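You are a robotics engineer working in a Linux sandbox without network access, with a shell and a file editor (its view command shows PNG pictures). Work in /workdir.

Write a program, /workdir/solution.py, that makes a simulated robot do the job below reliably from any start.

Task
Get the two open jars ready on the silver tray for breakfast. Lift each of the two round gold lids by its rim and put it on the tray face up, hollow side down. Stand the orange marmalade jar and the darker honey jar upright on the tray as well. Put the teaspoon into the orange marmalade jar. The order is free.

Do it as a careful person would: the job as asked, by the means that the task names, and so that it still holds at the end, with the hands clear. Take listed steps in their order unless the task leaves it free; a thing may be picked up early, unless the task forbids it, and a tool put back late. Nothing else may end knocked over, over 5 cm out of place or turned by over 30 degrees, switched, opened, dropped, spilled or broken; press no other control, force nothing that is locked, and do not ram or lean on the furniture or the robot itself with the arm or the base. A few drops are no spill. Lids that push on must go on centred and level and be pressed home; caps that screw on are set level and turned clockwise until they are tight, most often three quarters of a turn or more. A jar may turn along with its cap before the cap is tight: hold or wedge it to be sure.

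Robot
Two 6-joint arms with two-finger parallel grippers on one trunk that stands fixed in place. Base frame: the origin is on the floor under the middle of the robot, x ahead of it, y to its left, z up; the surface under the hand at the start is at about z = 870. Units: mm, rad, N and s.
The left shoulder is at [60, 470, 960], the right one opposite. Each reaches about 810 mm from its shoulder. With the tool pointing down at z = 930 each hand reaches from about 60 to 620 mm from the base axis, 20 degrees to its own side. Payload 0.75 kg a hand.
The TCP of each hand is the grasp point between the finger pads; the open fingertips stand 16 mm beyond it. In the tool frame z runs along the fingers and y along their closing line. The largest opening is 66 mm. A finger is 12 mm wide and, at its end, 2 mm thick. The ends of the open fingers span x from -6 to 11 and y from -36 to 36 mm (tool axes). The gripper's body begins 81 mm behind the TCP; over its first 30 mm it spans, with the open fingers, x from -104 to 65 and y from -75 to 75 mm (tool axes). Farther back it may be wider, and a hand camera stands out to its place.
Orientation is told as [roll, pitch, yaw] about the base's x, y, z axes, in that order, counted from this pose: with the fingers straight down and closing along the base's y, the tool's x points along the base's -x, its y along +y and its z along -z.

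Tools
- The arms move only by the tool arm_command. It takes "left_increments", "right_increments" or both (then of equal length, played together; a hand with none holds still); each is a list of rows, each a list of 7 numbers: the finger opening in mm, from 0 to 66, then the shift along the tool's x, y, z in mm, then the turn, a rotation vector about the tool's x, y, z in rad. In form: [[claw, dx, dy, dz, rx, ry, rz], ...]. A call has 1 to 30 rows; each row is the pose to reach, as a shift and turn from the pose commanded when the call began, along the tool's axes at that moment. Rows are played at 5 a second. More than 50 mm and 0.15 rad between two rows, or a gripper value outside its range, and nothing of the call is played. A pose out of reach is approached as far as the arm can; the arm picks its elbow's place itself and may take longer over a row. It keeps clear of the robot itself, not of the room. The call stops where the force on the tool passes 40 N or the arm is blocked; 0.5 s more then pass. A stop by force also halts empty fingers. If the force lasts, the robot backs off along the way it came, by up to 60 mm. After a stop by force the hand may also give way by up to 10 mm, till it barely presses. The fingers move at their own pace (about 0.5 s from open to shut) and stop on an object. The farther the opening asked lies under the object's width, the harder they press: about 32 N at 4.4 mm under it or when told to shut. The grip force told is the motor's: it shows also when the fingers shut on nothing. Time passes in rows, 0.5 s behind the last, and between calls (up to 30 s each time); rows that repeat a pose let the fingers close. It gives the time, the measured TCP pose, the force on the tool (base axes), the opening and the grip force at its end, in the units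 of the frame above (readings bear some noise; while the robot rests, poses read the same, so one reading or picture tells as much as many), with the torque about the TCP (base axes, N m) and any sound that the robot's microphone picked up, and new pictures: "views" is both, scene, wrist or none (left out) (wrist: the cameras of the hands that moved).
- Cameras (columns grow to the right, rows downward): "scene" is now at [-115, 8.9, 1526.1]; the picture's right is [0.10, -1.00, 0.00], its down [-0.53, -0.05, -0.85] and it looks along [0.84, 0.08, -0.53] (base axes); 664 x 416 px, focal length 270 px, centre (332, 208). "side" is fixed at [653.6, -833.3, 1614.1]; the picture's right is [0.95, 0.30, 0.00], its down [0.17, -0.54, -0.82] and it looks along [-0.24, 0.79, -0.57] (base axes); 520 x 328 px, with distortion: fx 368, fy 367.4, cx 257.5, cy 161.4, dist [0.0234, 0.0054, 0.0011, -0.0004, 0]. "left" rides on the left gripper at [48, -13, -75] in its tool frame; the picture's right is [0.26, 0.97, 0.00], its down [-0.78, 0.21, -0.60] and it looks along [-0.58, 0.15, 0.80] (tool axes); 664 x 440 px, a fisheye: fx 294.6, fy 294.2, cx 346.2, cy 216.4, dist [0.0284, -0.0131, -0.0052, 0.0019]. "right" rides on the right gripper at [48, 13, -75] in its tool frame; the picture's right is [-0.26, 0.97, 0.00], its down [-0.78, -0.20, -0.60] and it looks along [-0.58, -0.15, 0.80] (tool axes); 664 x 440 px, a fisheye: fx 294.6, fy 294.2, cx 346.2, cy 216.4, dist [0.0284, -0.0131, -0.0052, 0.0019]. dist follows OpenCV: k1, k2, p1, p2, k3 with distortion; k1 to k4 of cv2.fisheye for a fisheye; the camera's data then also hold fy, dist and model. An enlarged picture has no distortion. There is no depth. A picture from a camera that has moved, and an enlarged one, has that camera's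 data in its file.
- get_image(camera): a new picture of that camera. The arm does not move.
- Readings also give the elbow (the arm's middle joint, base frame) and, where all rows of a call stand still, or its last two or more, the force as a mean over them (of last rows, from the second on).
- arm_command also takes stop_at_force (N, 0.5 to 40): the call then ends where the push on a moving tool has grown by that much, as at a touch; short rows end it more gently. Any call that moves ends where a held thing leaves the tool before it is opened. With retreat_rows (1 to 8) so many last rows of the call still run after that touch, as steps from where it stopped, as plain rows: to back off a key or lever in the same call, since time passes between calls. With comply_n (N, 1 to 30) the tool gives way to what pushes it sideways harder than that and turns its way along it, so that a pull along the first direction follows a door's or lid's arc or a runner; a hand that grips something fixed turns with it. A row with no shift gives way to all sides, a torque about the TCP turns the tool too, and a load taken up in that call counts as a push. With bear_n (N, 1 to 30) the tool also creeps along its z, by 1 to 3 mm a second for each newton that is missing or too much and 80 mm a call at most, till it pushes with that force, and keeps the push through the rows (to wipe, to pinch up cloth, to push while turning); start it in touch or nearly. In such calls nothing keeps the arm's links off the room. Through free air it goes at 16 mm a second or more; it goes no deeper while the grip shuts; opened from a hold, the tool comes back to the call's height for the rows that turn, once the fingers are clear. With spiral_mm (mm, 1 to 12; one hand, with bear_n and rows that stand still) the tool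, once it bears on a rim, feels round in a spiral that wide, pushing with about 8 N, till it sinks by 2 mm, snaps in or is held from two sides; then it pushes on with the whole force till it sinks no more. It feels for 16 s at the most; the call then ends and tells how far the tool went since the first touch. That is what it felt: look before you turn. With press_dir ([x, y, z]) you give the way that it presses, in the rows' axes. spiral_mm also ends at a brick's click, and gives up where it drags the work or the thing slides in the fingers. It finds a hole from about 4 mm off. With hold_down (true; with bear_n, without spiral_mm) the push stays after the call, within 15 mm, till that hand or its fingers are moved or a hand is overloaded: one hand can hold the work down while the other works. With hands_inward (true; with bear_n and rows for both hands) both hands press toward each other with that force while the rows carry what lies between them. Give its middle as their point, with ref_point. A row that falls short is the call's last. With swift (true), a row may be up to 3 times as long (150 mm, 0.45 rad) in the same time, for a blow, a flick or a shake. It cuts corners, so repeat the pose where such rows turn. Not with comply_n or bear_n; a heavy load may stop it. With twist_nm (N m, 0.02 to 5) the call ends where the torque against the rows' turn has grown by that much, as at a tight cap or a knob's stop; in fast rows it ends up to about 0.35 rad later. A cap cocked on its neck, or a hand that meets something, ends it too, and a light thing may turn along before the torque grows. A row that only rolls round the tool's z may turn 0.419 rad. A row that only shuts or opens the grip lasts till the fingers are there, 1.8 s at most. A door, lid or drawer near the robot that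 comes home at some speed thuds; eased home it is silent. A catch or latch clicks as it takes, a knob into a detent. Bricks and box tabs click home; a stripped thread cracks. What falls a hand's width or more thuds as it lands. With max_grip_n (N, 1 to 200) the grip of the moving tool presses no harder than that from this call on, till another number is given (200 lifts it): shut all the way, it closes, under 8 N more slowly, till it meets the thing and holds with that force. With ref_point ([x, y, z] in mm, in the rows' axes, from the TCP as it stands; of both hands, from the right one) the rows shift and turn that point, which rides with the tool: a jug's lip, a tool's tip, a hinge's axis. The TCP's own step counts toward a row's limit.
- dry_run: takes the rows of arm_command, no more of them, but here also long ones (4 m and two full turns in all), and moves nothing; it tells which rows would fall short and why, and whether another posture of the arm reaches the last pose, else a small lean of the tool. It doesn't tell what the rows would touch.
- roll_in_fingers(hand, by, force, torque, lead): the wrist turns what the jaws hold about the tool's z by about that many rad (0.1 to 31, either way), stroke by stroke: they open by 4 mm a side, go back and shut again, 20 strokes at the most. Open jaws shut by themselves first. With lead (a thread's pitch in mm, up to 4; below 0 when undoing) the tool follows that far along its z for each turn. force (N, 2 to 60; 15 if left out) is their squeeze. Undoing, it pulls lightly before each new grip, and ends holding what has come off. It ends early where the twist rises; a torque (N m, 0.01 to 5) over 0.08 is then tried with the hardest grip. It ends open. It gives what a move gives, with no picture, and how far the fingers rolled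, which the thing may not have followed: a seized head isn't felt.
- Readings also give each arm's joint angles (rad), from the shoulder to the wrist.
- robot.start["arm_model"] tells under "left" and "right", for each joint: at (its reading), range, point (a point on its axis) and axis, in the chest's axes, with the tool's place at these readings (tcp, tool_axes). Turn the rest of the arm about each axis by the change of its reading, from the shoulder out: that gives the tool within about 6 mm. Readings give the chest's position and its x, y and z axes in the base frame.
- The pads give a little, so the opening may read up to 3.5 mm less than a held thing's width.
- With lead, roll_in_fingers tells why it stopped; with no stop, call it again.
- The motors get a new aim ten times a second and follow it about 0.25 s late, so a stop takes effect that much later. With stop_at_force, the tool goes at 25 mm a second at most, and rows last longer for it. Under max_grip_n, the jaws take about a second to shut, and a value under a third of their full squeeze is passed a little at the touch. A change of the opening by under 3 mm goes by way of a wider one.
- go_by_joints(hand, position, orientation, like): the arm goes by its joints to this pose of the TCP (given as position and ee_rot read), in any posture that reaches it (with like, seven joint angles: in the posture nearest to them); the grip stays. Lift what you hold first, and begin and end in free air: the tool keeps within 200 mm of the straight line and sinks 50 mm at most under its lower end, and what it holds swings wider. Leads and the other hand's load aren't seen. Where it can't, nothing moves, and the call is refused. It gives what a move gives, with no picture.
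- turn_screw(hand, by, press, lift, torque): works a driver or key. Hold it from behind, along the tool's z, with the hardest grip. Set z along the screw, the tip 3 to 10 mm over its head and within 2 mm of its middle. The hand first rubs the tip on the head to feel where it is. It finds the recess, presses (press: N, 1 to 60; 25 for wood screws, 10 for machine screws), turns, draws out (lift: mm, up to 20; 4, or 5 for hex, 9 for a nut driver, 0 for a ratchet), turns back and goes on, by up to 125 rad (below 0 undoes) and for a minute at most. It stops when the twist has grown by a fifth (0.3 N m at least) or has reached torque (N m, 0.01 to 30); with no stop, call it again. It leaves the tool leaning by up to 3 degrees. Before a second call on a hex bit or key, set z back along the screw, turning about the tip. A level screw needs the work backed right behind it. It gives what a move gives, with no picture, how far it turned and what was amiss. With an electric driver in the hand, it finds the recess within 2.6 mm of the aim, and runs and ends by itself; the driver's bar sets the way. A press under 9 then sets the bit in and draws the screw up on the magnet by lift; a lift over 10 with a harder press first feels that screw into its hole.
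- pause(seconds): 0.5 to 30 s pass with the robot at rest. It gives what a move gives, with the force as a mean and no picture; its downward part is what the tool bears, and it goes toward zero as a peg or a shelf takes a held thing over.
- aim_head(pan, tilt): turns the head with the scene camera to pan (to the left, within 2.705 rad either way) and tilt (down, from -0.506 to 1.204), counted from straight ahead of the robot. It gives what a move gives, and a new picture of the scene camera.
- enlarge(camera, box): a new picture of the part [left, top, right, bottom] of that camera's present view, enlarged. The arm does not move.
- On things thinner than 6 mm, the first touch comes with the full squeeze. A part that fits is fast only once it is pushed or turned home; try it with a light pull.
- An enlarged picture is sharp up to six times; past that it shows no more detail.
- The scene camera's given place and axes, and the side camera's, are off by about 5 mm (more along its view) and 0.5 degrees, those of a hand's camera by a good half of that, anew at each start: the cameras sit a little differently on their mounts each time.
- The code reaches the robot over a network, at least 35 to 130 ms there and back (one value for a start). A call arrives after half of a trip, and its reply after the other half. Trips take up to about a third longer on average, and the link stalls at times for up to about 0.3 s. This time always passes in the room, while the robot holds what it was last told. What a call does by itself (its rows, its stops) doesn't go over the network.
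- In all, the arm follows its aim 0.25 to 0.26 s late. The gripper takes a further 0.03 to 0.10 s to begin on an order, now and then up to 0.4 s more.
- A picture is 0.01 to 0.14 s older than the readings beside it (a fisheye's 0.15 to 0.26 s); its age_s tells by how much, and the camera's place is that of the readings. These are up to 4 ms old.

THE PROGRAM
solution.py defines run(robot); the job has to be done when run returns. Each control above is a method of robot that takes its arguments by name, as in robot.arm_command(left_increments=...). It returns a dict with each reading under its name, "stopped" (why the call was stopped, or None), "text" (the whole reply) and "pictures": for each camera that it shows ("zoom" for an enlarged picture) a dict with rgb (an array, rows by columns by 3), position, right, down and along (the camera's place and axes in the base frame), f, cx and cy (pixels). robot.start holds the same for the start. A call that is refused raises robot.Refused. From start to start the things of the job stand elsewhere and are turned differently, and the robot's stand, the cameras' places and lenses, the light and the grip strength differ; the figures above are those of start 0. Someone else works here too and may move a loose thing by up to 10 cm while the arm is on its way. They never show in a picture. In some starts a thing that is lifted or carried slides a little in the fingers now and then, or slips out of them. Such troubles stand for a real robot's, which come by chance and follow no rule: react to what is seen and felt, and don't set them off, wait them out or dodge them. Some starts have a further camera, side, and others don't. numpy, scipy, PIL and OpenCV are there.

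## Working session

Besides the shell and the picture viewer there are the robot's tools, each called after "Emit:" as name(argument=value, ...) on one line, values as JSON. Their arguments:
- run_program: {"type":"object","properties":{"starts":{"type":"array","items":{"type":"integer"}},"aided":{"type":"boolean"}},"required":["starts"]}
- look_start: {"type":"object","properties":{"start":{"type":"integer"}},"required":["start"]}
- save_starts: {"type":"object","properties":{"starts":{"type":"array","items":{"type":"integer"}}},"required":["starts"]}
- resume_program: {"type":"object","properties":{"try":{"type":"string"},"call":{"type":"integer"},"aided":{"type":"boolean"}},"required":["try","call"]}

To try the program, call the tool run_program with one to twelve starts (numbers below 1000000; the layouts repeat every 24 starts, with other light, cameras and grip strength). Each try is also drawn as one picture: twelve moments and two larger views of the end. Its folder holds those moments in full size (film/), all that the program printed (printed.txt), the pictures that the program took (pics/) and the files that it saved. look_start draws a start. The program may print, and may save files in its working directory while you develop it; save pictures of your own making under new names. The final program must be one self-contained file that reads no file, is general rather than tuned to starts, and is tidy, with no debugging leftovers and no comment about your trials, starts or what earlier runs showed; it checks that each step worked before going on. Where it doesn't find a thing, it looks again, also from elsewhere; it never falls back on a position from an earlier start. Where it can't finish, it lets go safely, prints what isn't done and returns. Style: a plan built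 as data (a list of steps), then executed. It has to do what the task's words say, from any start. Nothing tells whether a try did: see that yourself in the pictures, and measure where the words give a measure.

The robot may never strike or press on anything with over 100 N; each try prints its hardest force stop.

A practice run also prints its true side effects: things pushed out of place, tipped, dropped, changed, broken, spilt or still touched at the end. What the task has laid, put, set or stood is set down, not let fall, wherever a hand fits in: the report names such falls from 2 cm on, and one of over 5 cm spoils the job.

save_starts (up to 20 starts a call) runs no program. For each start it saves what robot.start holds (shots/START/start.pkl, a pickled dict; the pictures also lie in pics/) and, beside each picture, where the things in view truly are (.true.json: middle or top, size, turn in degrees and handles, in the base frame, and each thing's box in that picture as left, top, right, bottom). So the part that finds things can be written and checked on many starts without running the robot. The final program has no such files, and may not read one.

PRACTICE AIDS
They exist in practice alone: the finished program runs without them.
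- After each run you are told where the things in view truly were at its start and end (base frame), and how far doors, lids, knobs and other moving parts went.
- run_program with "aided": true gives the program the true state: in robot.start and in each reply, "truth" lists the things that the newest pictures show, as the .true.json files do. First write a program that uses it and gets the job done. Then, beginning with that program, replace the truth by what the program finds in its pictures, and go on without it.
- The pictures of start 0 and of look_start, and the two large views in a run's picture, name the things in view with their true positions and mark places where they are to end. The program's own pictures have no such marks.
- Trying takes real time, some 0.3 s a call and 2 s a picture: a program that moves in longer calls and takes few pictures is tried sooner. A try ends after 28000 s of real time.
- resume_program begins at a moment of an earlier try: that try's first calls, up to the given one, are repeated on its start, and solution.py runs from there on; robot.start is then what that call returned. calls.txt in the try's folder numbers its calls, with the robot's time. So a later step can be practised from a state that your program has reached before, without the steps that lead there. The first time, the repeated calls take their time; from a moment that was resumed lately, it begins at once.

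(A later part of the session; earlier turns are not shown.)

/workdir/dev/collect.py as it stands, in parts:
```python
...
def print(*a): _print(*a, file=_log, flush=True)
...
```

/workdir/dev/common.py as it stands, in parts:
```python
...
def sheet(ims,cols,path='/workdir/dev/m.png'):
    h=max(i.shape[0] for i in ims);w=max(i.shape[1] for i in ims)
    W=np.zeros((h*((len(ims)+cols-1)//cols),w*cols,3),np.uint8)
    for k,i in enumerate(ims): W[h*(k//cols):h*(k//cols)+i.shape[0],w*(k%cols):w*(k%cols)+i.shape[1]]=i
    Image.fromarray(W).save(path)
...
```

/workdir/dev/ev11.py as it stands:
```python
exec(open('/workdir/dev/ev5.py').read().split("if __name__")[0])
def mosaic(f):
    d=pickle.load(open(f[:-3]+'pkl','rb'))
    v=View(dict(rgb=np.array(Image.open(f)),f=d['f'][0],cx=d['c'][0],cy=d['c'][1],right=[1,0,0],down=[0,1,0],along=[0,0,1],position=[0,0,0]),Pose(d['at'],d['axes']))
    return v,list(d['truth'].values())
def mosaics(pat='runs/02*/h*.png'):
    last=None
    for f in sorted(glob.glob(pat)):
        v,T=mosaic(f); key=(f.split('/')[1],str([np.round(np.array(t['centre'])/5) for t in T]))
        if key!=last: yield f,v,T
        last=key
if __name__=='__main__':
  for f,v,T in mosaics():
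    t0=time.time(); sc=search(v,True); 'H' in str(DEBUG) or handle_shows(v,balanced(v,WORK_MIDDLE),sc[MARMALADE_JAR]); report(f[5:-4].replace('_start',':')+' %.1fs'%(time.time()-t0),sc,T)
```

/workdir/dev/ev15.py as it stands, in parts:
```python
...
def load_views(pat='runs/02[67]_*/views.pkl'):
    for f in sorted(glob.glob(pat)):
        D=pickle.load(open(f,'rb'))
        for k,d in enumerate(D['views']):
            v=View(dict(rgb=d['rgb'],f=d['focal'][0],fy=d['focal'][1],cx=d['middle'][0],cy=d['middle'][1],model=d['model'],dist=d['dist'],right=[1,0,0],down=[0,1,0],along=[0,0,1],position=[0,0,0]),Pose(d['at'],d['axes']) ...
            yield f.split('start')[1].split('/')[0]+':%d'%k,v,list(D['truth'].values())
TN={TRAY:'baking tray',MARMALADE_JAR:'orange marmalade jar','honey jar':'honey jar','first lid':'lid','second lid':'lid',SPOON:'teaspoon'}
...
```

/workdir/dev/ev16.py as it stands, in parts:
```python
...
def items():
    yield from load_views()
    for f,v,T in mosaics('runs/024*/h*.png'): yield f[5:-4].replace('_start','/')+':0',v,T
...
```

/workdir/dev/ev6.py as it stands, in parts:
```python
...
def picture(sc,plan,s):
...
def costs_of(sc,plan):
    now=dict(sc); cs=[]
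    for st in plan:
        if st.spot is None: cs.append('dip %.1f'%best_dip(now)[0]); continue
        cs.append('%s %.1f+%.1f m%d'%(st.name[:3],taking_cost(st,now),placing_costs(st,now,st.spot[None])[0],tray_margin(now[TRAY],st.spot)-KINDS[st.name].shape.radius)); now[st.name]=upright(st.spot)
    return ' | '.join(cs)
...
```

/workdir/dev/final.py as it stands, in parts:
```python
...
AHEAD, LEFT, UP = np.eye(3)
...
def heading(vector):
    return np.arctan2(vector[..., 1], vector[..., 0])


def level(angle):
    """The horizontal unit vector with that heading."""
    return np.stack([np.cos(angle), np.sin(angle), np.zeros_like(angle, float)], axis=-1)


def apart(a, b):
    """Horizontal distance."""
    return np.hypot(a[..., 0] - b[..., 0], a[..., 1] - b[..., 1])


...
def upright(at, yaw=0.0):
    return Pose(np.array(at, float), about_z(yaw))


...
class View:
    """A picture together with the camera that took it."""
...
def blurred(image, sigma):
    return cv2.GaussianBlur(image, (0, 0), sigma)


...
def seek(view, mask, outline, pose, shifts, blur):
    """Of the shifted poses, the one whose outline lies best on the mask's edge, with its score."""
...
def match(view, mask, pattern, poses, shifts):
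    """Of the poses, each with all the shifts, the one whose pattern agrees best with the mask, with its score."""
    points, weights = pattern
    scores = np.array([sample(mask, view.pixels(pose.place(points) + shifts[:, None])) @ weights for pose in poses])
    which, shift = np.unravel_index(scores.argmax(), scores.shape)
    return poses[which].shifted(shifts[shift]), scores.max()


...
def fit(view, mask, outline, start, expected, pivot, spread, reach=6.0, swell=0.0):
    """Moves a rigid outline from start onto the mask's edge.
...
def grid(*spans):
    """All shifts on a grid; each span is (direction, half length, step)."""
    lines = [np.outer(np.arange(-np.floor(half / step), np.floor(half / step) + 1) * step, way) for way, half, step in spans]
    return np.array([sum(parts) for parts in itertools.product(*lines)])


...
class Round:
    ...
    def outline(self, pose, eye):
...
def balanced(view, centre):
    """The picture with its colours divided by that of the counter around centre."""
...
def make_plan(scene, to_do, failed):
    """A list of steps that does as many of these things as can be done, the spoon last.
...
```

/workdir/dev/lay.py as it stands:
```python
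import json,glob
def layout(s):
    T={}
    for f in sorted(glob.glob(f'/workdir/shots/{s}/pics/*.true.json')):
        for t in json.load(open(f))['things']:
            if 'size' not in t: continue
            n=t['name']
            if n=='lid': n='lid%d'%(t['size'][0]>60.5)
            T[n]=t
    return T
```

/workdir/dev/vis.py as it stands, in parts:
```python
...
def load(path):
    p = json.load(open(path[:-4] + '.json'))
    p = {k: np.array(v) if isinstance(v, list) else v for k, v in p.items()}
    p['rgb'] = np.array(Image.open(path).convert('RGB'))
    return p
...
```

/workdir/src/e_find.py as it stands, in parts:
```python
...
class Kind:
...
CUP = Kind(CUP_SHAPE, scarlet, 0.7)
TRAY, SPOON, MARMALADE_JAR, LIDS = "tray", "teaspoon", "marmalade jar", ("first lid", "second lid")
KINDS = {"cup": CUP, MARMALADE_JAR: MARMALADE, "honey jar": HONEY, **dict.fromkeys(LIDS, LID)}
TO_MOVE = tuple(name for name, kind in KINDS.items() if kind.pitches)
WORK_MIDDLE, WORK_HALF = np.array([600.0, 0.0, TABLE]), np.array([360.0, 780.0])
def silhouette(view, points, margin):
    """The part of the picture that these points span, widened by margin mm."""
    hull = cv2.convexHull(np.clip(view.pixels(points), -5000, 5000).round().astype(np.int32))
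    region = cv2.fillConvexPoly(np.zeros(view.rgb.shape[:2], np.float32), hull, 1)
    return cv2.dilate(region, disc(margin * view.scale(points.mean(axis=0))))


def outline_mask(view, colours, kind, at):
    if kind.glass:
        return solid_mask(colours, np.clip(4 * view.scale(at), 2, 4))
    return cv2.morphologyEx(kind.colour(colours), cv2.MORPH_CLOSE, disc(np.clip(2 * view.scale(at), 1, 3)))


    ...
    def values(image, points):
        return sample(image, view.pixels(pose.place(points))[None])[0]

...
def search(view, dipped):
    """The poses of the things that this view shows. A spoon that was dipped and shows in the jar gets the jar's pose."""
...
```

```bash
cd /workdir && for s in 63 66; do awk '/STEP teaspoon/{f=1} f' runs/039_start$s/log.txt | cut -c1-200; done; python dev/dips.py 039
```

```text
159   288 STEP teaspoon left 0 0.0 0.0 None
162   300  sight marmalade jar sup 0.87 vis 1.00 cov 0.82 at [598.5 302.4 877.3] moved [-14.9   3.6   7.3] tilt [ 0.3 -0.9] mount 1.00 true [596.0, 297.0] foot [874.0, 977.0] tilt 0 yaw -59.0
164   301  sight marmalade jar sup 0.99 vis 1.00 cov 0.74 at [599.4 302.7 877.5] moved [0.9 0.3 0.2] tilt [-0.4 -1. ] mount 1.00 true [596.0, 297.0] foot [874.0, 977.0] tilt 0 yaw -59.0
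169   312  spoon 0.79 [341.  338.5 870. ] moved [-7.  5.  0.] yaw 57.6 true [339.0, 337.0] foot [870.0, 884.0] tilt 0 yaw 58.0
171   314  spoon 0.73 [341.  337.5 870. ] moved [ 0. -1.  0.] yaw 56.7 true [339.0, 337.0] foot [870.0, 884.0] tilt 0 yaw 58.0
177   322   touch [  0.3  -3.1  -7.7 -12.3 -14.2 -14.3]
179   324   spoon gripped err [ 1.9  0.1 -0.1] deg [ 0.1 -0.5 -0.1] w 7.7 F [-0.7  1.   0.7] q [-0.57, 0.01, 2.18, -0.0, 0.95, -1.56]
180   326   look spoon lifted true [341.0, 336.0] foot [897.0, 913.0] tilt 2 yaw 59.0
183   335   pair 1.23 tilt 75 [ 9.   0.  15.7] true [617.0, 280.0] foot [1017.0, 1159.0] tilt 78 yaw 128.0
184   337   dip err [-0.  -0.8 -0. ] deg [-0.   0.2 -0.4] w 7.1 F [ 2.3 -0.2  6.7] q [-0.33, 0.15, 1.79, 0.01, -0.12, -2.97]
184   337   look dip true [611.0, 285.0] foot [984.0, 1126.0] tilt 78 yaw 129.0
185   337   below 0.88 area 2075
186   340   dip err [ 0.8 -0.3  0.4] deg [-0.1  0.1 -0.3] w 7.1 F [ 2.4 -0.5  6.8] q [-0.33, 0.18, 1.87, 0.01, -0.23, -2.97]
186   340   look dip true [607.0, 292.0] foot [951.0, 1092.0] tilt 78 yaw 130.0
187   342   dip err [ 1.2 -0.4  1.9] deg [ 0.   0.  -0.3] w 7.1 F [ 1.3 -1.5  7.6] q [-0.32, 0.29, 1.97, 0.01, -0.45, -2.97]
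187   342   look dip true [605.0, 298.0] foot [883.0, 1025.0] tilt 78 yaw 129.0
188   345 MOVED orange marmalade jar [596.0, 297.0, 925.0] -> [589.0, 278.0, 927.0] yaw -59.0 -> -53.0 tilt 4
192   351   look spoon left true [594.0, 281.0] foot [875.0, 1010.0] tilt 69 yaw 132.0
198   362 scene tea [605. 282.][11.  1.] sec [543. 103.][15. -1.] cup [869. 266.] tra [566. 214.][ 6. -3.] mar [605. 282.][17.  2.] fir [519. 329.][14.  0.] hon [620. 158.][17. -0.] 0.98 /0.67/1.0 0.5
163   277 STEP teaspoon left 0 0.0 0.0 None
166   289  sight marmalade jar sup 0.88 vis 1.00 cov 0.79 at [609.5 213.9 874.8] moved [-9.5 -0.2  4.8] tilt [-0.1 -0.4] mount 1.00 true [608.0, 212.0] foot [874.0, 977.0] tilt 0 yaw 41.0
168   291  sight marmalade jar sup 0.99 vis 1.00 cov 0.79 at [609.8 213.7 875.4] moved [ 0.3 -0.1  0.6] tilt [-0.7 -0.8] mount 1.00 true [608.0, 212.0] foot [874.0, 977.0] tilt 0 yaw 41.0
174   302  spoon 0.73 [335.5 237.5 874. ] moved [3. 5. 4.] yaw 15.7 true [328.0, 232.0] foot [870.0, 884.0] tilt 0 yaw 17.0
176   304  spoon 0.76 [334.5 235.5 870. ] moved [-1. -2. -4.] yaw 14.8 true [328.0, 232.0] foot [870.0, 884.0] tilt 0 yaw 17.0
183   313   touch [ -0.2  -3.7  -7.5 -11.6 -15.3 -15.4 -15.4]
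185   316   spoon gripped err [ 0.8  0.  -1.2] deg [-0.2 -0.5 -0.2] w 7.2 F [1.1 0.5 0.7] q [-0.8, 0.1, 2.06, 0.0, 0.97, -1.06]
186   318   look spoon lifted true [326.0, 233.0] foot [898.0, 915.0] tilt 2 yaw 17.0
190   328   pair 0.85 tilt 72 [12.   0.  16.2] true [626.0, 200.0] foot [1022.0, 1163.0] tilt 76 yaw 131.0
191   330   dip err [ 0.4 -2.4  1.1] deg [ 0.  -0.1 -0.2] w 7.2 F [ 1.6 -0.9  6.1] q [-0.47, 0.31, 1.58, -0.0, -0.08, -2.97]
191   330   look dip true [626.0, 201.0] foot [984.0, 1125.0] tilt 76 yaw 132.0
192   330   below 0.96 area 1140
193   332   dip err [-0.4 -0.5 -0.1] deg [-0.1  0.  -0.1] w 7.2 F [ 0.2 -2.7  6.4] q [-0.46, 0.32, 1.69, 0.0, -0.19, -2.97]
193   332   look dip true [621.0, 212.0] foot [950.0, 1090.0] tilt 76 yaw 133.0
194   336   dip err [ 1.3 -0.1  6.3] deg [-0.2 -0.7 -0.1] w 7.2 F [ 0.7 -2.1  8.3] q [-0.45, 0.42, 1.78, 0.0, -0.4, -2.97]
194   336   look dip true [621.0, 220.0] foot [887.0, 1028.0] tilt 76 yaw 133.0
195   337 MOVED orange marmalade jar [608.0, 213.0, 925.0] -> [600.0, 192.0, 926.0] yaw 41.0 -> 45.0 tilt 1
199   343   look spoon left true [609.0, 193.0] foot [873.0, 1013.0] tilt 74 yaw 115.0
205   354 scene hon [527.  31.][8. 1.] cup [856. 194.] tra [566. 146.][6. 1.] fir [517. 259.][10.  2.] tea [612. 194.][3. 1.] mar [612. 194.][11.  1.] sec [521. 162.][9. 2.] 0.96 /0.66/1.0 0.62 /0.62/
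039_start60  r tw-1 r660 pair 1.35 72 lean [-14.   8.] jt [-1.8 -1.1] offs [ 4. -1.] [ 4. -4.] [ 2.  0.] [ 5.  4.] bend [0.05, -0.06, -0.25]
039_start61  l tw+1 r636 pair 0.75 72 lean [-11.  -7.] jt [1.8 0.3]   offs [ 8.  3.] [ 6.  8.] [ 2.  2.] [-1.  1.] bend [-0.01, -0.12, -0.32]
039_start62  l tw+1 r647 pair 1.15 76 lean [-5. -7.] jt [ 1.8 -2.3] offs [ 19.   6.] [ 7.  9.] [ 4.  7.] [ 1.  8.] bend [-0.0, -0.11, -0.31]
039_start63  l tw-1 r563 pair 1.23 75 lean [-10.   7.] jt [-0.4 -1. ] offs [13. -2.] [ 6.  1.] [ 4.  3.] [ 5.  6.] bend [-0.12, -0.23, -0.45]
039_start64  l tw+1 r673 pair 1.14 78 lean [-4. -8.] jt [-2.   2.4] offs [ 10.  19.] [  1.  22.] [-2. 19.] [-0. 16.] bend [0.07, -0.05, -0.23]
039_start65  r tw+1 r699 pair 1.20 74 lean [-9. -8.] jt [-2.2  0.4] offs [ 8.  4.] [ 8.  4.] [ 4.  4.] [ 5.  4.] bend [0.16, 0.06, -0.14]
039_start66  l tw-1 r605 pair 0.85 72 lean [-13.   5.] jt [-0.7 -0.8] offs [ 6.  4.] [ 5.  4.] [ 2.  9.] [  4.  15.] bend [-0.08, -0.19, -0.4]
039_start67  l tw+1 r677 pair 1.18 70 lean [-13.  -8.] jt [0.9 0.5]   offs [ 5.  1.] [ 11.   3.] [ 8.  1.] [ 5. -1.] bend [0.12, -0.02, -0.21]
039_start68  l tw-1 r663 pair 1.17 75 lean [-11.   7.] jt [-1.3 -1.6] offs [10. -1.] [ 4. -1.] [ 2.  2.] [ 3.  4.] bend [0.06, -0.04, -0.23]
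039_start69  l tw+1 r668 pair 1.29 70 lean [-17.  -7.] jt [-1.   1.4] offs [ 11.   4.] [ 2.  2.] [ 2.  2.] [ 2. -2.] bend [0.09, -0.03, -0.22]
039_start70  l tw+1 r671 pair 1.09 73 lean [-11. -10.] jt [ 0.1 -4.9] offs [ 9.  4.] [  7.  10.] [  5.  10.] [  6.  15.] bend [0.1, -0.02, -0.22]
039_start71  l tw+1 r710 pair 1.09 74 lean [-11. -10.] jt [-2.9 -4. ] offs [ 9.  5.] [  7.  10.] [ 7.  8.] [  8.  11.] bend [0.24, 0.11, -0.08]
```

```bash
cd /workdir && grep -h "pair" runs/03[4-9]*/log.txt | sed -E 's/.*pair ([0-9.]+) tilt ([0-9-]+) \[ *([-0-9.]+) .*/\3/' | sort -n | uniq -c; grep -H "MOVED teaspoon" runs/*/log.txt | cut -c1-150 | tail -30; grep -h " spoon 0" runs/*/log.txt | sed -E 's/.*tilt ([0-9]+) yaw.*/\1/' | sort -n | uniq -c; cat dev/ev18.py; sed -n 1,25p dev/ev21.py
```

```text
      2 0.
     13 3.
      7 6.
      1 8.9
      1 9.
      1 12.
runs/016_start0/log.txt: 22   211 MOVED teaspoon [361.0, 286.0, 877.0] -> [359.0, 286.0, 877.0] yaw -111.0 -> -111.0 tilt 5
runs/016_start0/log.txt: 23   217 MOVED teaspoon [359.0, 286.0, 877.0] -> [335.0, 619.0, 1138.0] yaw -111.0 -> 26.0 tilt 12
runs/016_start0/log.txt: 24   219 MOVED teaspoon [335.0, 619.0, 1138.0] -> [332.0, 621.0, 1141.0] yaw 26.0 -> 28.0 tilt 13
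runs/016_start0/log.txt: 25   219 MOVED teaspoon [332.0, 621.0, 1141.0] -> [332.0, 621.0, 1135.0] yaw 28.0 -> 28.0 tilt 13
runs/019_start1/log.txt: 98   140 MOVED teaspoon [330.0, 26.0, 877.0] -> [331.0, 26.0, 877.0] yaw -53.0 -> -54.0 tilt 6
runs/019_start2/log.txt:104   145 MOVED teaspoon [306.0, 90.0, 877.0] -> [303.0, 91.0, 877.0] yaw 75.0 -> 76.0 tilt 5
runs/019_start4/log.txt: 21    37 MOVED teaspoon [340.0, 93.0, 877.0] -> [341.0, 90.0, 877.0] yaw -159.0 -> -159.0 tilt 6
runs/019_start4/log.txt: 89   123 MOVED teaspoon [345.0, 86.0, 877.0] -> [346.0, 83.0, 877.0] yaw -161.0 -> -160.0 tilt 6
runs/019_start6/log.txt: 84   120 MOVED teaspoon [344.0, 32.0, 877.0] -> [344.0, 29.0, 877.0] yaw 172.0 -> 173.0 tilt 5
runs/021_start3/log.txt:204   349 MOVED teaspoon [310.0, -279.0, 877.0] -> [313.0, -280.0, 878.0] yaw 61.0 -> 62.0 tilt 5
runs/021_start4/log.txt:171   291 MOVED teaspoon [340.0, 93.0, 877.0] -> [341.0, 90.0, 877.0] yaw -159.0 -> -159.0 tilt 13
runs/021_start4/log.txt:203   347 MOVED teaspoon [341.0, 90.0, 877.0] -> [342.0, 88.0, 877.0] yaw -159.0 -> -159.0 tilt 8
runs/024_start13/log.txt:169   316 MOVED teaspoon [389.0, 226.0, 877.0] -> [390.0, 225.0, 877.0] yaw -112.0 -> -110.0 tilt 6
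runs/033_start17/log.txt:151   288 MOVED teaspoon [332.0, -14.0, 877.0] -> [332.0, -13.0, 877.0] yaw 24.0 -> 24.0 tilt 5
runs/033_start18/log.txt:176   318 MOVED teaspoon [328.0, 232.0, 877.0] -> [339.0, 142.0, 877.0] yaw 17.0 -> 11.0 tilt 13
runs/033_start21/log.txt:146   268 MOVED teaspoon [405.0, 68.0, 877.0] -> [404.0, 68.0, 877.0] yaw 115.0 -> 115.0 tilt 6
runs/033_start21/log.txt:177   328 MOVED teaspoon [378.0, 45.0, 877.0] -> [379.0, 44.0, 877.0] yaw 142.0 -> 143.0 tilt 2
runs/033_start23/log.txt:139   286 MOVED teaspoon [338.0, 113.0, 877.0] -> [337.0, 51.0, 877.0] yaw -152.0 -> -142.0 tilt 13
runs/038_start52/log.txt:153   272 MOVED teaspoon [340.0, 93.0, 877.0] -> [341.0, 90.0, 877.0] yaw -159.0 -> -158.0 tilt 5
runs/039_start61/log.txt:180   323 MOVED teaspoon [389.0, 226.0, 877.0] -> [390.0, 225.0, 877.0] yaw -112.0 -> -111.0 tilt 6
runs/039_start65/log.txt:148   268 MOVED teaspoon [332.0, -14.0, 877.0] -> [331.0, -13.0, 877.0] yaw 24.0 -> 24.0 tilt 5
runs/039_start69/log.txt:139   260 MOVED teaspoon [405.0, 68.0, 877.0] -> [327.0, 1.0, 877.0] yaw 115.0 -> 104.0 tilt 18
runs/039_start69/log.txt:169   312 MOVED teaspoon [327.0, 1.0, 877.0] -> [325.0, 0.0, 881.0] yaw 104.0 -> 113.0 tilt 90
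runs/039_start69/log.txt:199   368 MOVED teaspoon [300.0, -15.0, 877.0] -> [301.0, -14.0, 881.0] yaw 131.0 -> 124.0 tilt 87
runs/039_start69/log.txt:290   556 MOVED teaspoon [314.0, -8.0, 877.0] -> [311.0, -11.0, 884.0] yaw 117.0 -> 118.0 tilt 87
runs/039_start69/log.txt:320   613 MOVED teaspoon [338.0, -3.0, 877.0] -> [337.0, -3.0, 883.0] yaw 118.0 -> 120.0 tilt 90
    127 0
      4 1
     28 5
     19 13
      5 18
import sys; part=int(sys.argv[1]); sys.argv=['x']
exec(open('/workdir/dev/ev15.py').read()); cv2.setNumThreads(1)
rows={}
for tag,v,T in load_views():
    if int(tag.split(':')[0])%2!=part: continue
    DEBUG.clear(); sc=search(v,False); e=errs(sc,T)
    k=int(tag.split(':')[1])
    bad=[n for n in e if e[n]>(30 if k<3 else 70)]
    rows.setdefault(tag.split(':')[0],[]).append(''.join((n[0].upper() if n!=SPOON else 'P') if n in sc and n not in bad else '!' if n in bad else '.' for n in TN))
    if SPOON in bad or (k<3 and SPOON not in sc): print(tag,[(n,round(e[n]),sc[n].at[:2].round()) for n in bad],*DEBUG[10:])
for s,r in rows.items(): print(s,*r)
import sys; part=int(sys.argv[1]); sys.argv=['x']
exec(open('/workdir/dev/ev15.py').read()); cv2.setNumThreads(1)
def heads():
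    for f in sorted(glob.glob('/workdir/runs/03[38]_*/h*.pkl')):
        P=pickle.load(open(f,'rb')); a=P['axes']
        yield f.split('/')[-2]+':'+f[-7:-4],View(dict(rgb=np.array(Image.open(f[:-3]+'png')),f=P['f'][0],cx=P['c'][0],cy=P['c'][1],right=a[:,0],down=a[:,1],along=a[:,2],position=P['at'])),P['truth']
def trayscore(view):
    colours, view, scene = balanced(view, WORK_MIDDLE), copy.copy(view), {}
    full=view.usable
    for name, kind in KINDS.items():
        scene[name] = find_round(view, colours, kind)
        if scene[name]:
            view.usable = view.usable * (1 - silhouette(view, kind.shape.outline(scene[name], view.pose.at)[0], 8))
    edges = blurred(ramp(edginess(colours), 0.02, 0.08) * view.usable, max(3 * view.scale(WORK_MIDDLE), 0.7))
    rough = next(sweep(view, edges, TRAY_PATTERN, 6, np.radians(np.arange(0, 180, 3))))
    pose, score = match(view, edges, TRAY_PATTERN, spun(rough, 0.04, 0.008), grid((AHEAD, 8, 2), (LEFT, 8, 2)))
    on=view.pixels(pose.place(TRAY_PATTERN[0][TRAY_PATTERN[1]>0]))[None]
    return pose,score,sample(view.usable,on).mean(),sample(full,on).mean()
out=[]
for k,(tag,v,T) in enumerate(load_views()):
    if k%2!=part: continue
    pose,score,vis,full=trayscore(v); t=([t for t in T if t['name']=='baking tray']+[None])[0]
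    if t is None: continue
    out.append((tag,float(apart(pose.at,np.array(t['centre']))),float(score),float(vis),float(full),v.model))
pickle.dump(out,open('/workdir/dev/tray%d.pkl'%(part+2),'wb'))
```

```bash
cd /workdir && cat dev/ev6.py; cat dev/sub.py dev/final.sh dev/sh2.py; cut -c1-330 runs/039_start67/log.txt | grep -E "scene|STEP|NOTE|MOVED"
```

```text
exec(open('dev/common.py').read()); exec(open('dev/lay.py').read())
def scene_of(s):
    T={**layout(s+24),**layout(s)} if s<16 else layout(s)
    P=lambda t:upright([*t['centre'][:2],TABLE],np.radians(t['yaw']))
    sc={TRAY:P(T['baking tray']),SPOON:P(T['teaspoon']),MARMALADE_JAR:P(T['orange marmalade jar']),'honey jar':P(T['honey jar']),'first lid':P(T['lid1']),'second lid':P(T['lid0'])}
    sc['cup']=upright([850,sc[TRAY].at[1]+55,TABLE]); return sc
def picture(sc,plan,s):
    im=np.full((300,480,3),255,np.uint8); y0=sc[TRAY].at[1]; px=lambda p:(int(240-(p[1]-y0)/3),int(310-p[0]/3))
    cv2.polylines(im,[np.array([px(sc[TRAY].place([a*195,b*135,0])) for a,b in((1,1),(1,-1),(-1,-1),(-1,1))])],True,(0,0,0))
    col={MARMALADE_JAR:(255,128,0),'honey jar':(120,0,0),'cup':(255,0,0)}
    for n in KINDS:
        if n in sc: cv2.circle(im,px(sc[n].at),int(KINDS[n].shape.radius/3),col.get(n,(190,170,0)),1)
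    cv2.line(im,px(sc[SPOON].place([-70,0,0])),px(sc[SPOON].place([70,0,0])),(0,0,0)); cv2.circle(im,px(sc[SPOON].place([45,0,0])),5,(0,0,0))
    for k,st in enumerate(plan):
        if st.spot is not None: cv2.circle(im,px(st.spot),int(KINDS[st.name].shape.radius/3),col.get(st.name,(190,170,0)),-1)
    for k,st in enumerate(plan):
        p=st.spot if st.spot is not None else sc[SPOON].at
        cv2.putText(im,'%d%s%d%s%s'%(k,st.hand[0].upper(),round(np.degrees(st.pitch)),'*' if st.skew else '','d' if st.draw else ''),(px(p)[0]-18,px(p)[1]-12),0,.4,(0,0,255),1)
    im=im[20:240,80:400].copy(); cv2.putText(im,str(s),(5,20),0,.6,(0,0,0),2); return im
def costs_of(sc,plan):
    now=dict(sc); cs=[]
    for st in plan:
        if st.spot is None: cs.append('dip %.1f'%best_dip(now)[0]); continue
        cs.append('%s %.1f+%.1f m%d'%(st.name[:3],taking_cost(st,now),placing_costs(st,now,st.spot[None])[0],tray_margin(now[TRAY],st.spot)-KINDS[st.name].shape.radius)); now[st.name]=upright(st.spot)
    return ' | '.join(cs)
if __name__=='__main__':
  ims=[]
  for s in [int(a) for a in sys.argv[1:]] or range(24):
    sc=scene_of(s); t0=time.time(); plan=make_plan(sc,(*TO_MOVE,SPOON),[])
    print(s,'%.1fs'%(time.time()-t0),len(plan),costs_of(sc,plan)); ims.append(picture(sc,plan,s))
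  sheet(ims,4)
def sub(p,*pairs):
    p='/workdir/'+p; s=open(p).read()
    for a,b in zip(pairs[::2],pairs[1::2]):
        assert s.count(a)==1,(p,a,s.count(a))
        s=s.replace(a,b)
    open(p,'w').write(s)
cd /workdir; cat src/[a-z]_*.py | grep -v -E '^\s*(LOG\(|DEBUG\.)' > dev/final.py; python -c "import ast;ast.parse(open('/workdir/dev/final.py').read())"; grep -n -E 'LOG|DEBUG' dev/final.py; wc dev/final.py
import sys,glob
from PIL import Image
cols=int(sys.argv[1]); K=float(sys.argv[2]); fs=[]
for a in sys.argv[3:]:
    r,s,calls=a.split(':')
    fs+=['/workdir/runs/%s_start%s/v%03d.jpg'%(r,s,int(c)) for c in calls.split(',')]
w,h=int(664*K),int(440*K)
W=Image.new('RGB',(w*cols,h*((len(fs)+cols-1)//cols)))
for k,f in enumerate(fs): W.paste(Image.open(f).resize((w,h),Image.LANCZOS),(w*(k%cols),h*(k//cols)))
W.save('/workdir/dev/m.png')
  7     9 scene mar [576. 363.][ 4. 16.] cup [902. 207.] tea [346.  95.][ 2. 11.] hon [ 554. -238.][ 7. 13.] sec [ 476. -118.][ 6. 12.] fir [472. 404.][ 2. 14.] tra [592. 118.][ 1. 14.] 0.98 /0.80/0.7 0.59 /0.77/1.0 0.55 /0.98/1.0 0.97 /1.00/1.0 0.97 /1.00/1.0 0.49 0.44/0.00/0.51 0.99/0.00/0.88
  7     9 STEP marmalade jar left 65 0.0 0 [634.  118.3 870. ]
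 38    78 scene mar [642. 117.][14. 16.] cup [899. 206.] tea [346.  95.][ 2. 11.] hon [ 554. -238.][ 7. 13.] fir [472. 404.][ 2. 14.] sec [ 476. -118.][ 6. 12.] tra [592. 120.][ 1. 16.] 0.98 /0.80/0.7 0.6 /0.66/1.0 0.58 /0.97/1.0 0.97 /1.00/1.0 0.97 /1.00/1.0 0.5 0.43/0.00/0.51 1.00/0.00/0.90
 38    78 STEP first lid left 25 0.0 0 [508.2  89.3 870. ]
 68   131 scene mar [642. 117.][14. 16.] cup [898. 206.] tea [346.  95.][ 2. 11.] hon [ 554. -238.][ 7. 13.] fir [518.  86.][ 9. 13.] sec [ 476. -118.][ 6. 12.] tra [592. 120.][ 1. 16.] 0.98 /0.82/0.7 0.6 /0.66/1.0 0.57 /0.98/1.0 0.97 /1.00/1.0 0.93 /1.00/1.0 0.5 0.43/0.00/0.51 1.00/0.00/0.85
 68   131 STEP second lid right 25 0.0 0 [365. -80. 870.]
106   192 scene mar [642. 117.][14. 16.] cup [899. 206.] tea [346.  95.][ 2. 11.] hon [ 554. -238.][ 7. 13.] fir [518.  86.][ 9. 13.] sec [369. -82.][ 5. 11.] tra [592. 120.][ 1. 16.] 0.98 /0.80/0.7 0.6 /0.66/1.0 0.57 /0.98/1.0 0.97 /1.00/1.0 0.93 /1.00/1.0 0.5 0.43/0.00/0.51 1.00/0.00/0.85
106   192 STEP second lid left 25 0.0 0 [563.6 173.8 870. ]
139   248 scene mar [642. 117.][14. 16.] cup [900. 207.] tea [346.  95.][ 2. 11.] hon [ 554. -238.][ 7. 13.] fir [518.  86.][ 9. 13.] sec [569. 176.][ 9. 15.] tra [592. 120.][ 1. 16.] 0.98 /0.81/0.7 0.6 /0.65/1.0 0.57 /0.98/1.0 0.94 /1.00/1.0 0.93 /1.00/1.0 0.5 0.43/0.00/0.51 1.00/0.00/0.85
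139   248 STEP honey jar right 45 0.0 0 [365. -80. 870.]
171   304 scene mar [642. 117.][14. 16.] cup [899. 206.] tea [346.  95.][ 2. 11.] hon [365. -85.][ 5. 10.] fir [518.  86.][ 9. 13.] sec [569. 176.][ 9. 15.] tra [592. 120.][ 1. 16.] 0.98 /0.80/0.7 0.6 /0.64/1.0 0.65 /0.96/1.0 0.94 /1.00/1.0 0.93 /1.00/1.0 0.5 0.44/0.00/0.51 1.00/0.00/0.88
171   304 STEP honey jar left 45 0.0 0 [465.6 173.  870. ]
201   360 NOTE missing ['second lid']
204   364 NOTE missing ['second lid']
207   369 NOTE missing ['second lid']
215   384 NOTE missing ['second lid']
215   384 NOTE missing ['second lid']
215   384 scene mar [642. 117.][14. 16.] cup [899. 206.] hon [465. 172.][ 6. 13.] tea [346.  95.][ 2. 11.] fir [518.  86.][ 9. 14.] tra [592. 120.][ 1. 16.] sec [566. 176.][ 6. 15.] 0.98 /0.80/0.7 0.6 /0.67/1.0 0.62 /0.52/1.0 0.93 /1.00/1.0 0.57 0.49 0.43/0.00/0.51 1.00/0.00/0.85 0.98 /0.80/0.7 0.62 /0.63/1.0 0.62 /0.58/1.0 0.98
215   384 STEP teaspoon left 0 0.0 0.0 None
248   455 MOVED honey jar [459.0, 159.0, 922.0] -> [433.0, 171.0, 926.0] yaw 112.0 -> 124.0 tilt 12
249   456 MOVED honey jar [433.0, 171.0, 926.0] -> [451.0, 169.0, 922.0] yaw 124.0 -> 128.0 tilt 0
257   472 NOTE missing ['honey jar']
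260   477 NOTE missing ['honey jar']
263   482 NOTE missing ['honey jar']
271   497 NOTE missing ['honey jar']
271   497 NOTE missing ['honey jar']
271   497 NOTE missing ['honey jar']
279   516 NOTE missing ['honey jar']
279   516 NOTE missing ['honey jar']
279   516 NOTE missing ['honey jar']
279   516 scene mar [633. 119.][ 4. 15.] cup [898. 206.] tea [633. 119.][-2. 23.] sec [569. 176.][ 9. 15.] fir [518.  86.][ 9. 14.] tra [592. 120.][ 1. 16.] 0.99 /0.79/0.7 0.62 /0.58/1.0 0.59 /0.28/1.0 0.93 /1.00/1.0 0.8 /0.69/1.0 0.45 0.44/0.00/0.51 0.39/0.95/0.00 H0.44 0.99 /0.81/0.7 0.62 /0.57/1.0 0.55 /0.31/1.0 0.97 /1.00/1.
```

```bash
cd /workdir && cat dev/ev15.py | head -40; cat dev/common.py; ls runs | sed 's/_start.*//' | uniq -c | tail -12; ls runs/03[3-9]_*/h*.pkl | wc -l
```

```text
__name__='x'; exec(open('/workdir/dev/ev11.py').read())
def load_views(pat='runs/02[67]_*/views.pkl'):
    for f in sorted(glob.glob(pat)):
        D=pickle.load(open(f,'rb'))
        for k,d in enumerate(D['views']):
            v=View(dict(rgb=d['rgb'],f=d['focal'][0],fy=d['focal'][1],cx=d['middle'][0],cy=d['middle'][1],model=d['model'],dist=d['dist'],right=[1,0,0],down=[0,1,0],along=[0,0,1],position=[0,0,0]),Pose(d['at'],d['axes']))
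            yield f.split('start')[1].split('/')[0]+':%d'%k,v,list(D['truth'].values())
TN={TRAY:'baking tray',MARMALADE_JAR:'orange marmalade jar','honey jar':'honey jar','first lid':'lid','second lid':'lid',SPOON:'teaspoon'}
def errs(sc,T):
    out={}
    for n,tn in TN.items():
        if n in sc:
            out[n]=min([apart(np.array(t['centre']),sc[n].at) for t in T if t['name']==tn]+[999])
    return out
if len(sys.argv)>1 and sys.argv[1]=='all':
    rows={}
    for tag,v,T in load_views():
        DEBUG.clear(); sc=search(v,False); e=errs(sc,T)
        k=int(tag.split(':')[1])
        bad=[n for n in e if e[n]>(30 if k<3 else 70)]
        rows.setdefault(tag.split(':')[0],[]).append(''.join((n[0].upper() if n!=SPOON else 'P') if n in sc and n not in bad else '!' if n in bad else '.' for n in TN))
        if bad: print(tag,[(n,round(e[n]),sc[n].at[:2].round()) for n in bad],*DEBUG)
    for s,r in rows.items(): print(s,*r)
import sys,pickle,glob,os,time
DEBUG=[]
for f in sorted(glob.glob('/workdir/src/[a-z]_*.py')): exec(compile(open(f).read(),f,'exec'))
from PIL import Image
np.set_printoptions(precision=1,suppress=True,linewidth=200)
def draw(v,items,box=None,K=1,gain=1.2,base=None):
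    im=np.clip(v.rgb*gain,0,255).astype(np.uint8) if base is None else np.repeat((base*200).astype(np.uint8)[...,None],3,2)
    im=cv2.resize(im,None,fx=K,fy=K,interpolation=cv2.INTER_CUBIC)
    for pts,col in items:
        for u in (v.pixels(pts)+.5)*K-.5:
            if np.all(np.abs(u)<5000): cv2.circle(im,(int(u[0]*16),int(u[1]*16)),12,col,-1,cv2.LINE_AA,4)
    if box is not None:
        im=np.pad(im,((600,600),(600,600),(0,0)))[600+int(box[1]*K):600+int(box[1]*K)+int(box[3]*K),600+int(box[0]*K):600+int(box[0]*K)+int(box[2]*K)]
    return im
def sheet(ims,cols,path='/workdir/dev/m.png'):
    h=max(i.shape[0] for i in ims);w=max(i.shape[1] for i in ims)
    W=np.zeros((h*((len(ims)+cols-1)//cols),w*cols,3),np.uint8)
    for k,i in enumerate(ims): W[h*(k//cols):h*(k//cols)+i.shape[0],w*(k%cols):w*(k%cols)+i.shape[1]]=i
    Image.fromarray(W).save(path)
def calib(pic,pose,width=66):
    v=View(pic); v.pose=pose.holding(v.pose); I=upright([0,0,0]); F=finger_mask(v); o=finger_outline(width)
    p,sc=seek(v,F,o,I,grid(([1,0,0],10,1),([0,1,0],10,1),([0,0,1],9,3)),2)
    f=fit(v,F,o,p,I,v.pose.at,[3,3,3,.005,.005,.005],5)
    return f.pose.holding(v.pose),f
      1 028
      1 029
      1 030
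      1 031
      1 032
     10 033
      1 034
      1 035
      1 036
      1 037
     12 038
     12 039
253
```

```bash
cd /workdir && cat > dev/ev22.py <<'EOF'
import sys; part=int(sys.argv[1]); sys.argv=['x']
exec(open('/workdir/dev/ev15.py').read()); cv2.setNumThreads(1)
def heads():
    for f in sorted(glob.glob('/workdir/runs/03[389]_*/h*.pkl')):
        P=pickle.load(open(f,'rb')); a=P['axes']
        yield f.split('/')[-2]+':'+f[-7:-4],View(dict(rgb=np.array(Image.open(f[:-3]+'png')),f=P['f'][0],cx=P['c'][0],cy=P['c'][1],right=a[:,0],down=a[:,1],along=a[:,2],position=P['at'])),list(P['truth'].values())
def cand(view, colours, kind):
    core = kind.shape.core
    tint = blurred(kind.colour(colours) * view.usable + 0.7 * kind.cover * (1 - view.usable), 0.8)
    places = grid((AHEAD, WORK_HALF[0], 8), (LEFT, WORK_HALF[1], 8))
    pose0, cover = match(view, tint, (core, np.full(len(core), 1 / len(core))), [upright(WORK_MIDDLE)], places)
    if cover < kind.cover: return None
    mask, toward = outline_mask(view, colours, kind, pose0.at), level(heading(pose0.at - view.pose.at))
    shifts = grid((toward, 12 + 0.45 * kind.shape.height, 3), (np.cross(UP, toward), 24, 3))
    pose = seek(view, mask, kind.shape.outline, pose0, shifts, 1.5)[0]
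    found = fit(view, mask, kind.shape.outline, pose, pose, pose.at, [8, 8, 0, 0, 0, 0], 4, 1.0 * kind.glass)
    return cover, found, pose0
out=[]
for k,(tag,v,T) in enumerate(itertools.chain(heads(),load_views())):
    if k%2!=part: continue
    colours=balanced(v,WORK_MIDDLE); view=copy.copy(v)
    for name,kind in KINDS.items():
        for again in range(2 if kind.glass else 1):
            c=cand(view,colours,kind)
            if not c: break
            cover,found,p0=c
            if kind is not CUP:
                tr=[np.array(t['centre']) for t in T if t['name']==TN[name]]
                e=min([apart(t,found.pose.at) for t in tr]+[999]); e0=min([apart(t,p0.at) for t in tr]+[999])
                out.append((tag,name,again,float(cover),found.support,found.visible,float(e),float(e0),v.model))
            if kind is CUP or (found.visible>.5 and found.support>.5): view.usable = view.usable * (1 - silhouette(view, kind.shape.outline(found.pose, view.pose.at)[0], 8))
            else: break
pickle.dump(out,open('/workdir/dev/round%d.pkl'%part,'wb'))
EOF
(python dev/ev22.py 0 & python dev/ev22.py 1; wait) 2>&1 | tail; python - <<'EOF'
import pickle
R=pickle.load(open('/workdir/dev/round0.pkl','rb'))+pickle.load(open('/workdir/dev/round1.pkl','rb'))
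print(len(R))
for r in sorted(R,key=lambda r:(r[1],r[0])):
    if 'jar' in r[1] and (r[4]<0.55 or r[6]>30) and r[8]!='fisheye': print(r[0],r[1][:5],r[2],'cov %.2f sup %.2f vis %.2f err %d e0 %d'%r[3:8],r[8])
print([('%.2f/%.2f/%d'%(r[3],r[4],r[6])) for r in R if 'jar' in r[1] and r[4]<0.5 and r[5]>.5 and r[8]=='fisheye'])
EOF
```

```text
1535
033_start22:007 honey 1 cov 0.30 sup 0.60 vis 0.38 err 390 e0 374 None
033_start22:044 honey 1 cov 0.30 sup 0.61 vis 0.44 err 387 e0 374 None
033_start22:065 honey 1 cov 0.30 sup 0.59 vis 0.44 err 387 e0 371 None
033_start22:096 honey 1 cov 0.30 sup 0.62 vis 0.44 err 282 e0 252 None
033_start22:120 honey 1 cov 0.30 sup 0.62 vis 0.44 err 282 e0 252 None
033_start22:149 honey 1 cov 0.30 sup 0.63 vis 0.44 err 282 e0 252 None
033_start22:180 honey 1 cov 0.29 sup 0.57 vis 0.45 err 282 e0 246 None
033_start22:221 honey 1 cov 0.29 sup 0.49 vis 0.37 err 287 e0 252 None
033_start23:192 honey 1 cov 0.35 sup 0.44 vis 0.38 err 238 e0 194 None
038_start51:137 honey 1 cov 0.30 sup 0.76 vis 0.39 err 284 e0 277 None
038_start56:211 honey 1 cov 0.28 sup 0.80 vis 0.32 err 357 e0 343 None
039_start60:007 honey 1 cov 0.35 sup 0.49 vis 0.45 err 314 e0 324 None
039_start60:036 honey 1 cov 0.35 sup 0.48 vis 0.45 err 314 e0 324 None
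039_start60:069 honey 1 cov 0.29 sup 0.62 vis 0.17 err 315 e0 324 None
039_start60:098 honey 1 cov 0.30 sup 0.65 vis 0.17 err 315 e0 318 None
039_start60:128 honey 1 cov 0.30 sup 0.61 vis 0.18 err 365 e0 340 None
039_start60:168 honey 1 cov 0.30 sup 0.45 vis 0.27 err 339 e0 340 None
039_start64:048 honey 1 cov 0.29 sup 0.62 vis 0.42 err 308 e0 274 None
039_start64:079 honey 1 cov 0.29 sup 0.57 vis 0.28 err 303 e0 267 None
039_start64:109 honey 1 cov 0.29 sup 0.54 vis 0.28 err 305 e0 267 None
039_start64:139 honey 1 cov 0.29 sup 0.57 vis 0.30 err 303 e0 267 None
039_start67:007 honey 1 cov 0.36 sup 0.43 vis 0.46 err 529 e0 507 None
039_start67:038 honey 1 cov 0.35 sup 0.45 vis 0.30 err 533 e0 503 None
039_start67:068 honey 1 cov 0.34 sup 0.45 vis 0.30 err 533 e0 503 None
039_start67:106 honey 1 cov 0.34 sup 0.43 vis 0.31 err 533 e0 503 None
039_start67:139 honey 1 cov 0.34 sup 0.47 vis 0.31 err 533 e0 503 None
039_start67:171 honey 1 cov 0.34 sup 0.45 vis 0.30 err 562 e0 521 None
039_start67:201 honey 0 cov 0.62 sup 0.52 vis 1.00 err 14 e0 10 None
039_start67:201 honey 1 cov 0.34 sup 0.45 vis 0.30 err 385 e0 341 None
039_start67:204 honey 1 cov 0.33 sup 0.40 vis 0.38 err 380 e0 342 None
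039_start67:207 honey 0 cov 0.61 sup 0.51 vis 1.00 err 13 e0 10 None
039_start67:207 honey 1 cov 0.34 sup 0.59 vis 0.27 err 386 e0 341 None
039_start67:257 honey 0 cov 0.59 sup 0.28 vis 1.00 err 33 e0 19 None
039_start67:260 honey 0 cov 0.55 sup 0.31 vis 1.00 err 35 e0 19 None
039_start67:263 honey 0 cov 0.63 sup 0.46 vis 1.00 err 14 e0 19 None
24:2 honey 1 cov 0.31 sup 0.78 vis 0.38 err 452 e0 436 None
27:0 honey 1 cov 0.31 sup 0.71 vis 0.44 err 335 e0 343 None
27:1 honey 1 cov 0.30 sup 0.82 vis 0.39 err 340 e0 342 None
29:2 honey 1 cov 0.37 sup 0.74 vis 0.42 err 503 e0 487 None
34:1 honey 1 cov 0.32 sup 0.59 vis 0.43 err 411 e0 396 None
34:2 honey 1 cov 0.33 sup 0.79 vis 0.40 err 406 e0 385 None
36:0 honey 1 cov 0.37 sup 0.48 vis 0.46 err 318 e0 326 None
36:1 honey 0 cov 0.38 sup 0.53 vis 0.44 err 322 e0 326 None
36:2 honey 1 cov 0.34 sup 0.55 vis 0.34 err 321 e0 326 None
43:0 honey 1 cov 0.37 sup 0.51 vis 0.47 err 495 e0 478 None
43:2 honey 1 cov 0.35 sup 0.49 vis 0.45 err 491 e0 467 None
46:1 honey 1 cov 0.30 sup 0.68 vis 0.36 err 391 e0 368 None
46:2 honey 1 cov 0.30 sup 0.76 vis 0.37 err 383 e0 358 None
47:1 honey 1 cov 0.34 sup 0.50 vis 0.33 err 455 e0 446 None
033_start19:135 marma 0 cov 0.63 sup 0.51 vis 1.00 err 11 e0 20 None
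['0.51/0.43/160', '0.40/0.35/37', '0.31/0.23/453', '0.61/0.41/6', '0.91/0.28/51', '0.28/0.38/464', '0.32/0.29/598', '0.45/0.26/21', '0.45/0.34/38', '0.56/0.47/30', '0.31/0.29/643', '0.30/0.45/370', '0.50/0.34/330', '0.49/0.43/14', '0.51/0.40/87', '0.34/0.27/519', '0.41/0.26/110', '0.67/0.46/27', '0.73/0.48/40', '0.60/0.24/20', '0.43/0.47/62', '0.60/0.37/46', '0.46/0.31/453', '0.34/0.33/621', '0.36/0.49/25', '0.77/0.34/122', '0.44/0.38/155', '0.43/0.43/16']
```

```bash
cd /workdir && cat > dev/ev23.py <<'EOF'
import sys; args=sys.argv[1:]; sys.argv=['x']; __name__='x'
exec(open('/workdir/dev/ev6.py').read())
ims=[]
for a in args:
    f=sorted(glob.glob('/workdir/runs/%s/h*.pkl'%a))[0]
    P=pickle.load(open(f,'rb')); ax=P['axes']
    v=View(dict(rgb=np.array(Image.open(f[:-3]+'png')),f=P['f'][0],cx=P['c'][0],cy=P['c'][1],right=ax[:,0],down=ax[:,1],along=ax[:,2],position=P['at']))
    sc=search(v,False); t0=time.time(); plan=make_plan(sc,(*TO_MOVE,SPOON),[])
    print(a,'%.1fs'%(time.time()-t0),len(plan),costs_of(sc,plan)); ims.append(picture(sc,plan,a.split('start')[1]))
sheet(ims,min(len(ims),4))
EOF
python dev/ev23.py 039_start67; python -c "
from PIL import Image
a=Image.open('/workdir/dev/m.png').resize((640,440)); b=Image.open('/workdir/runs/039_start67/h257.png'); b=b.crop((300,0,1000,416)); W=Image.new('RGB',(1340,440)); W.paste(a,(0,0)); W.paste(b,(640,0)); W.save('/workdir/dev/m.png')"
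```

```text
039_start67 8.7s 7 mar 0.0+0.8 m82 | fir 0.0+1.0 m61 | sec 0.0+0.4 m-107 | sec 1.7+3.2 m33 | hon 0.0+0.7 m-113 | hon 0.0+1.9 m16 | dip 3.1
```

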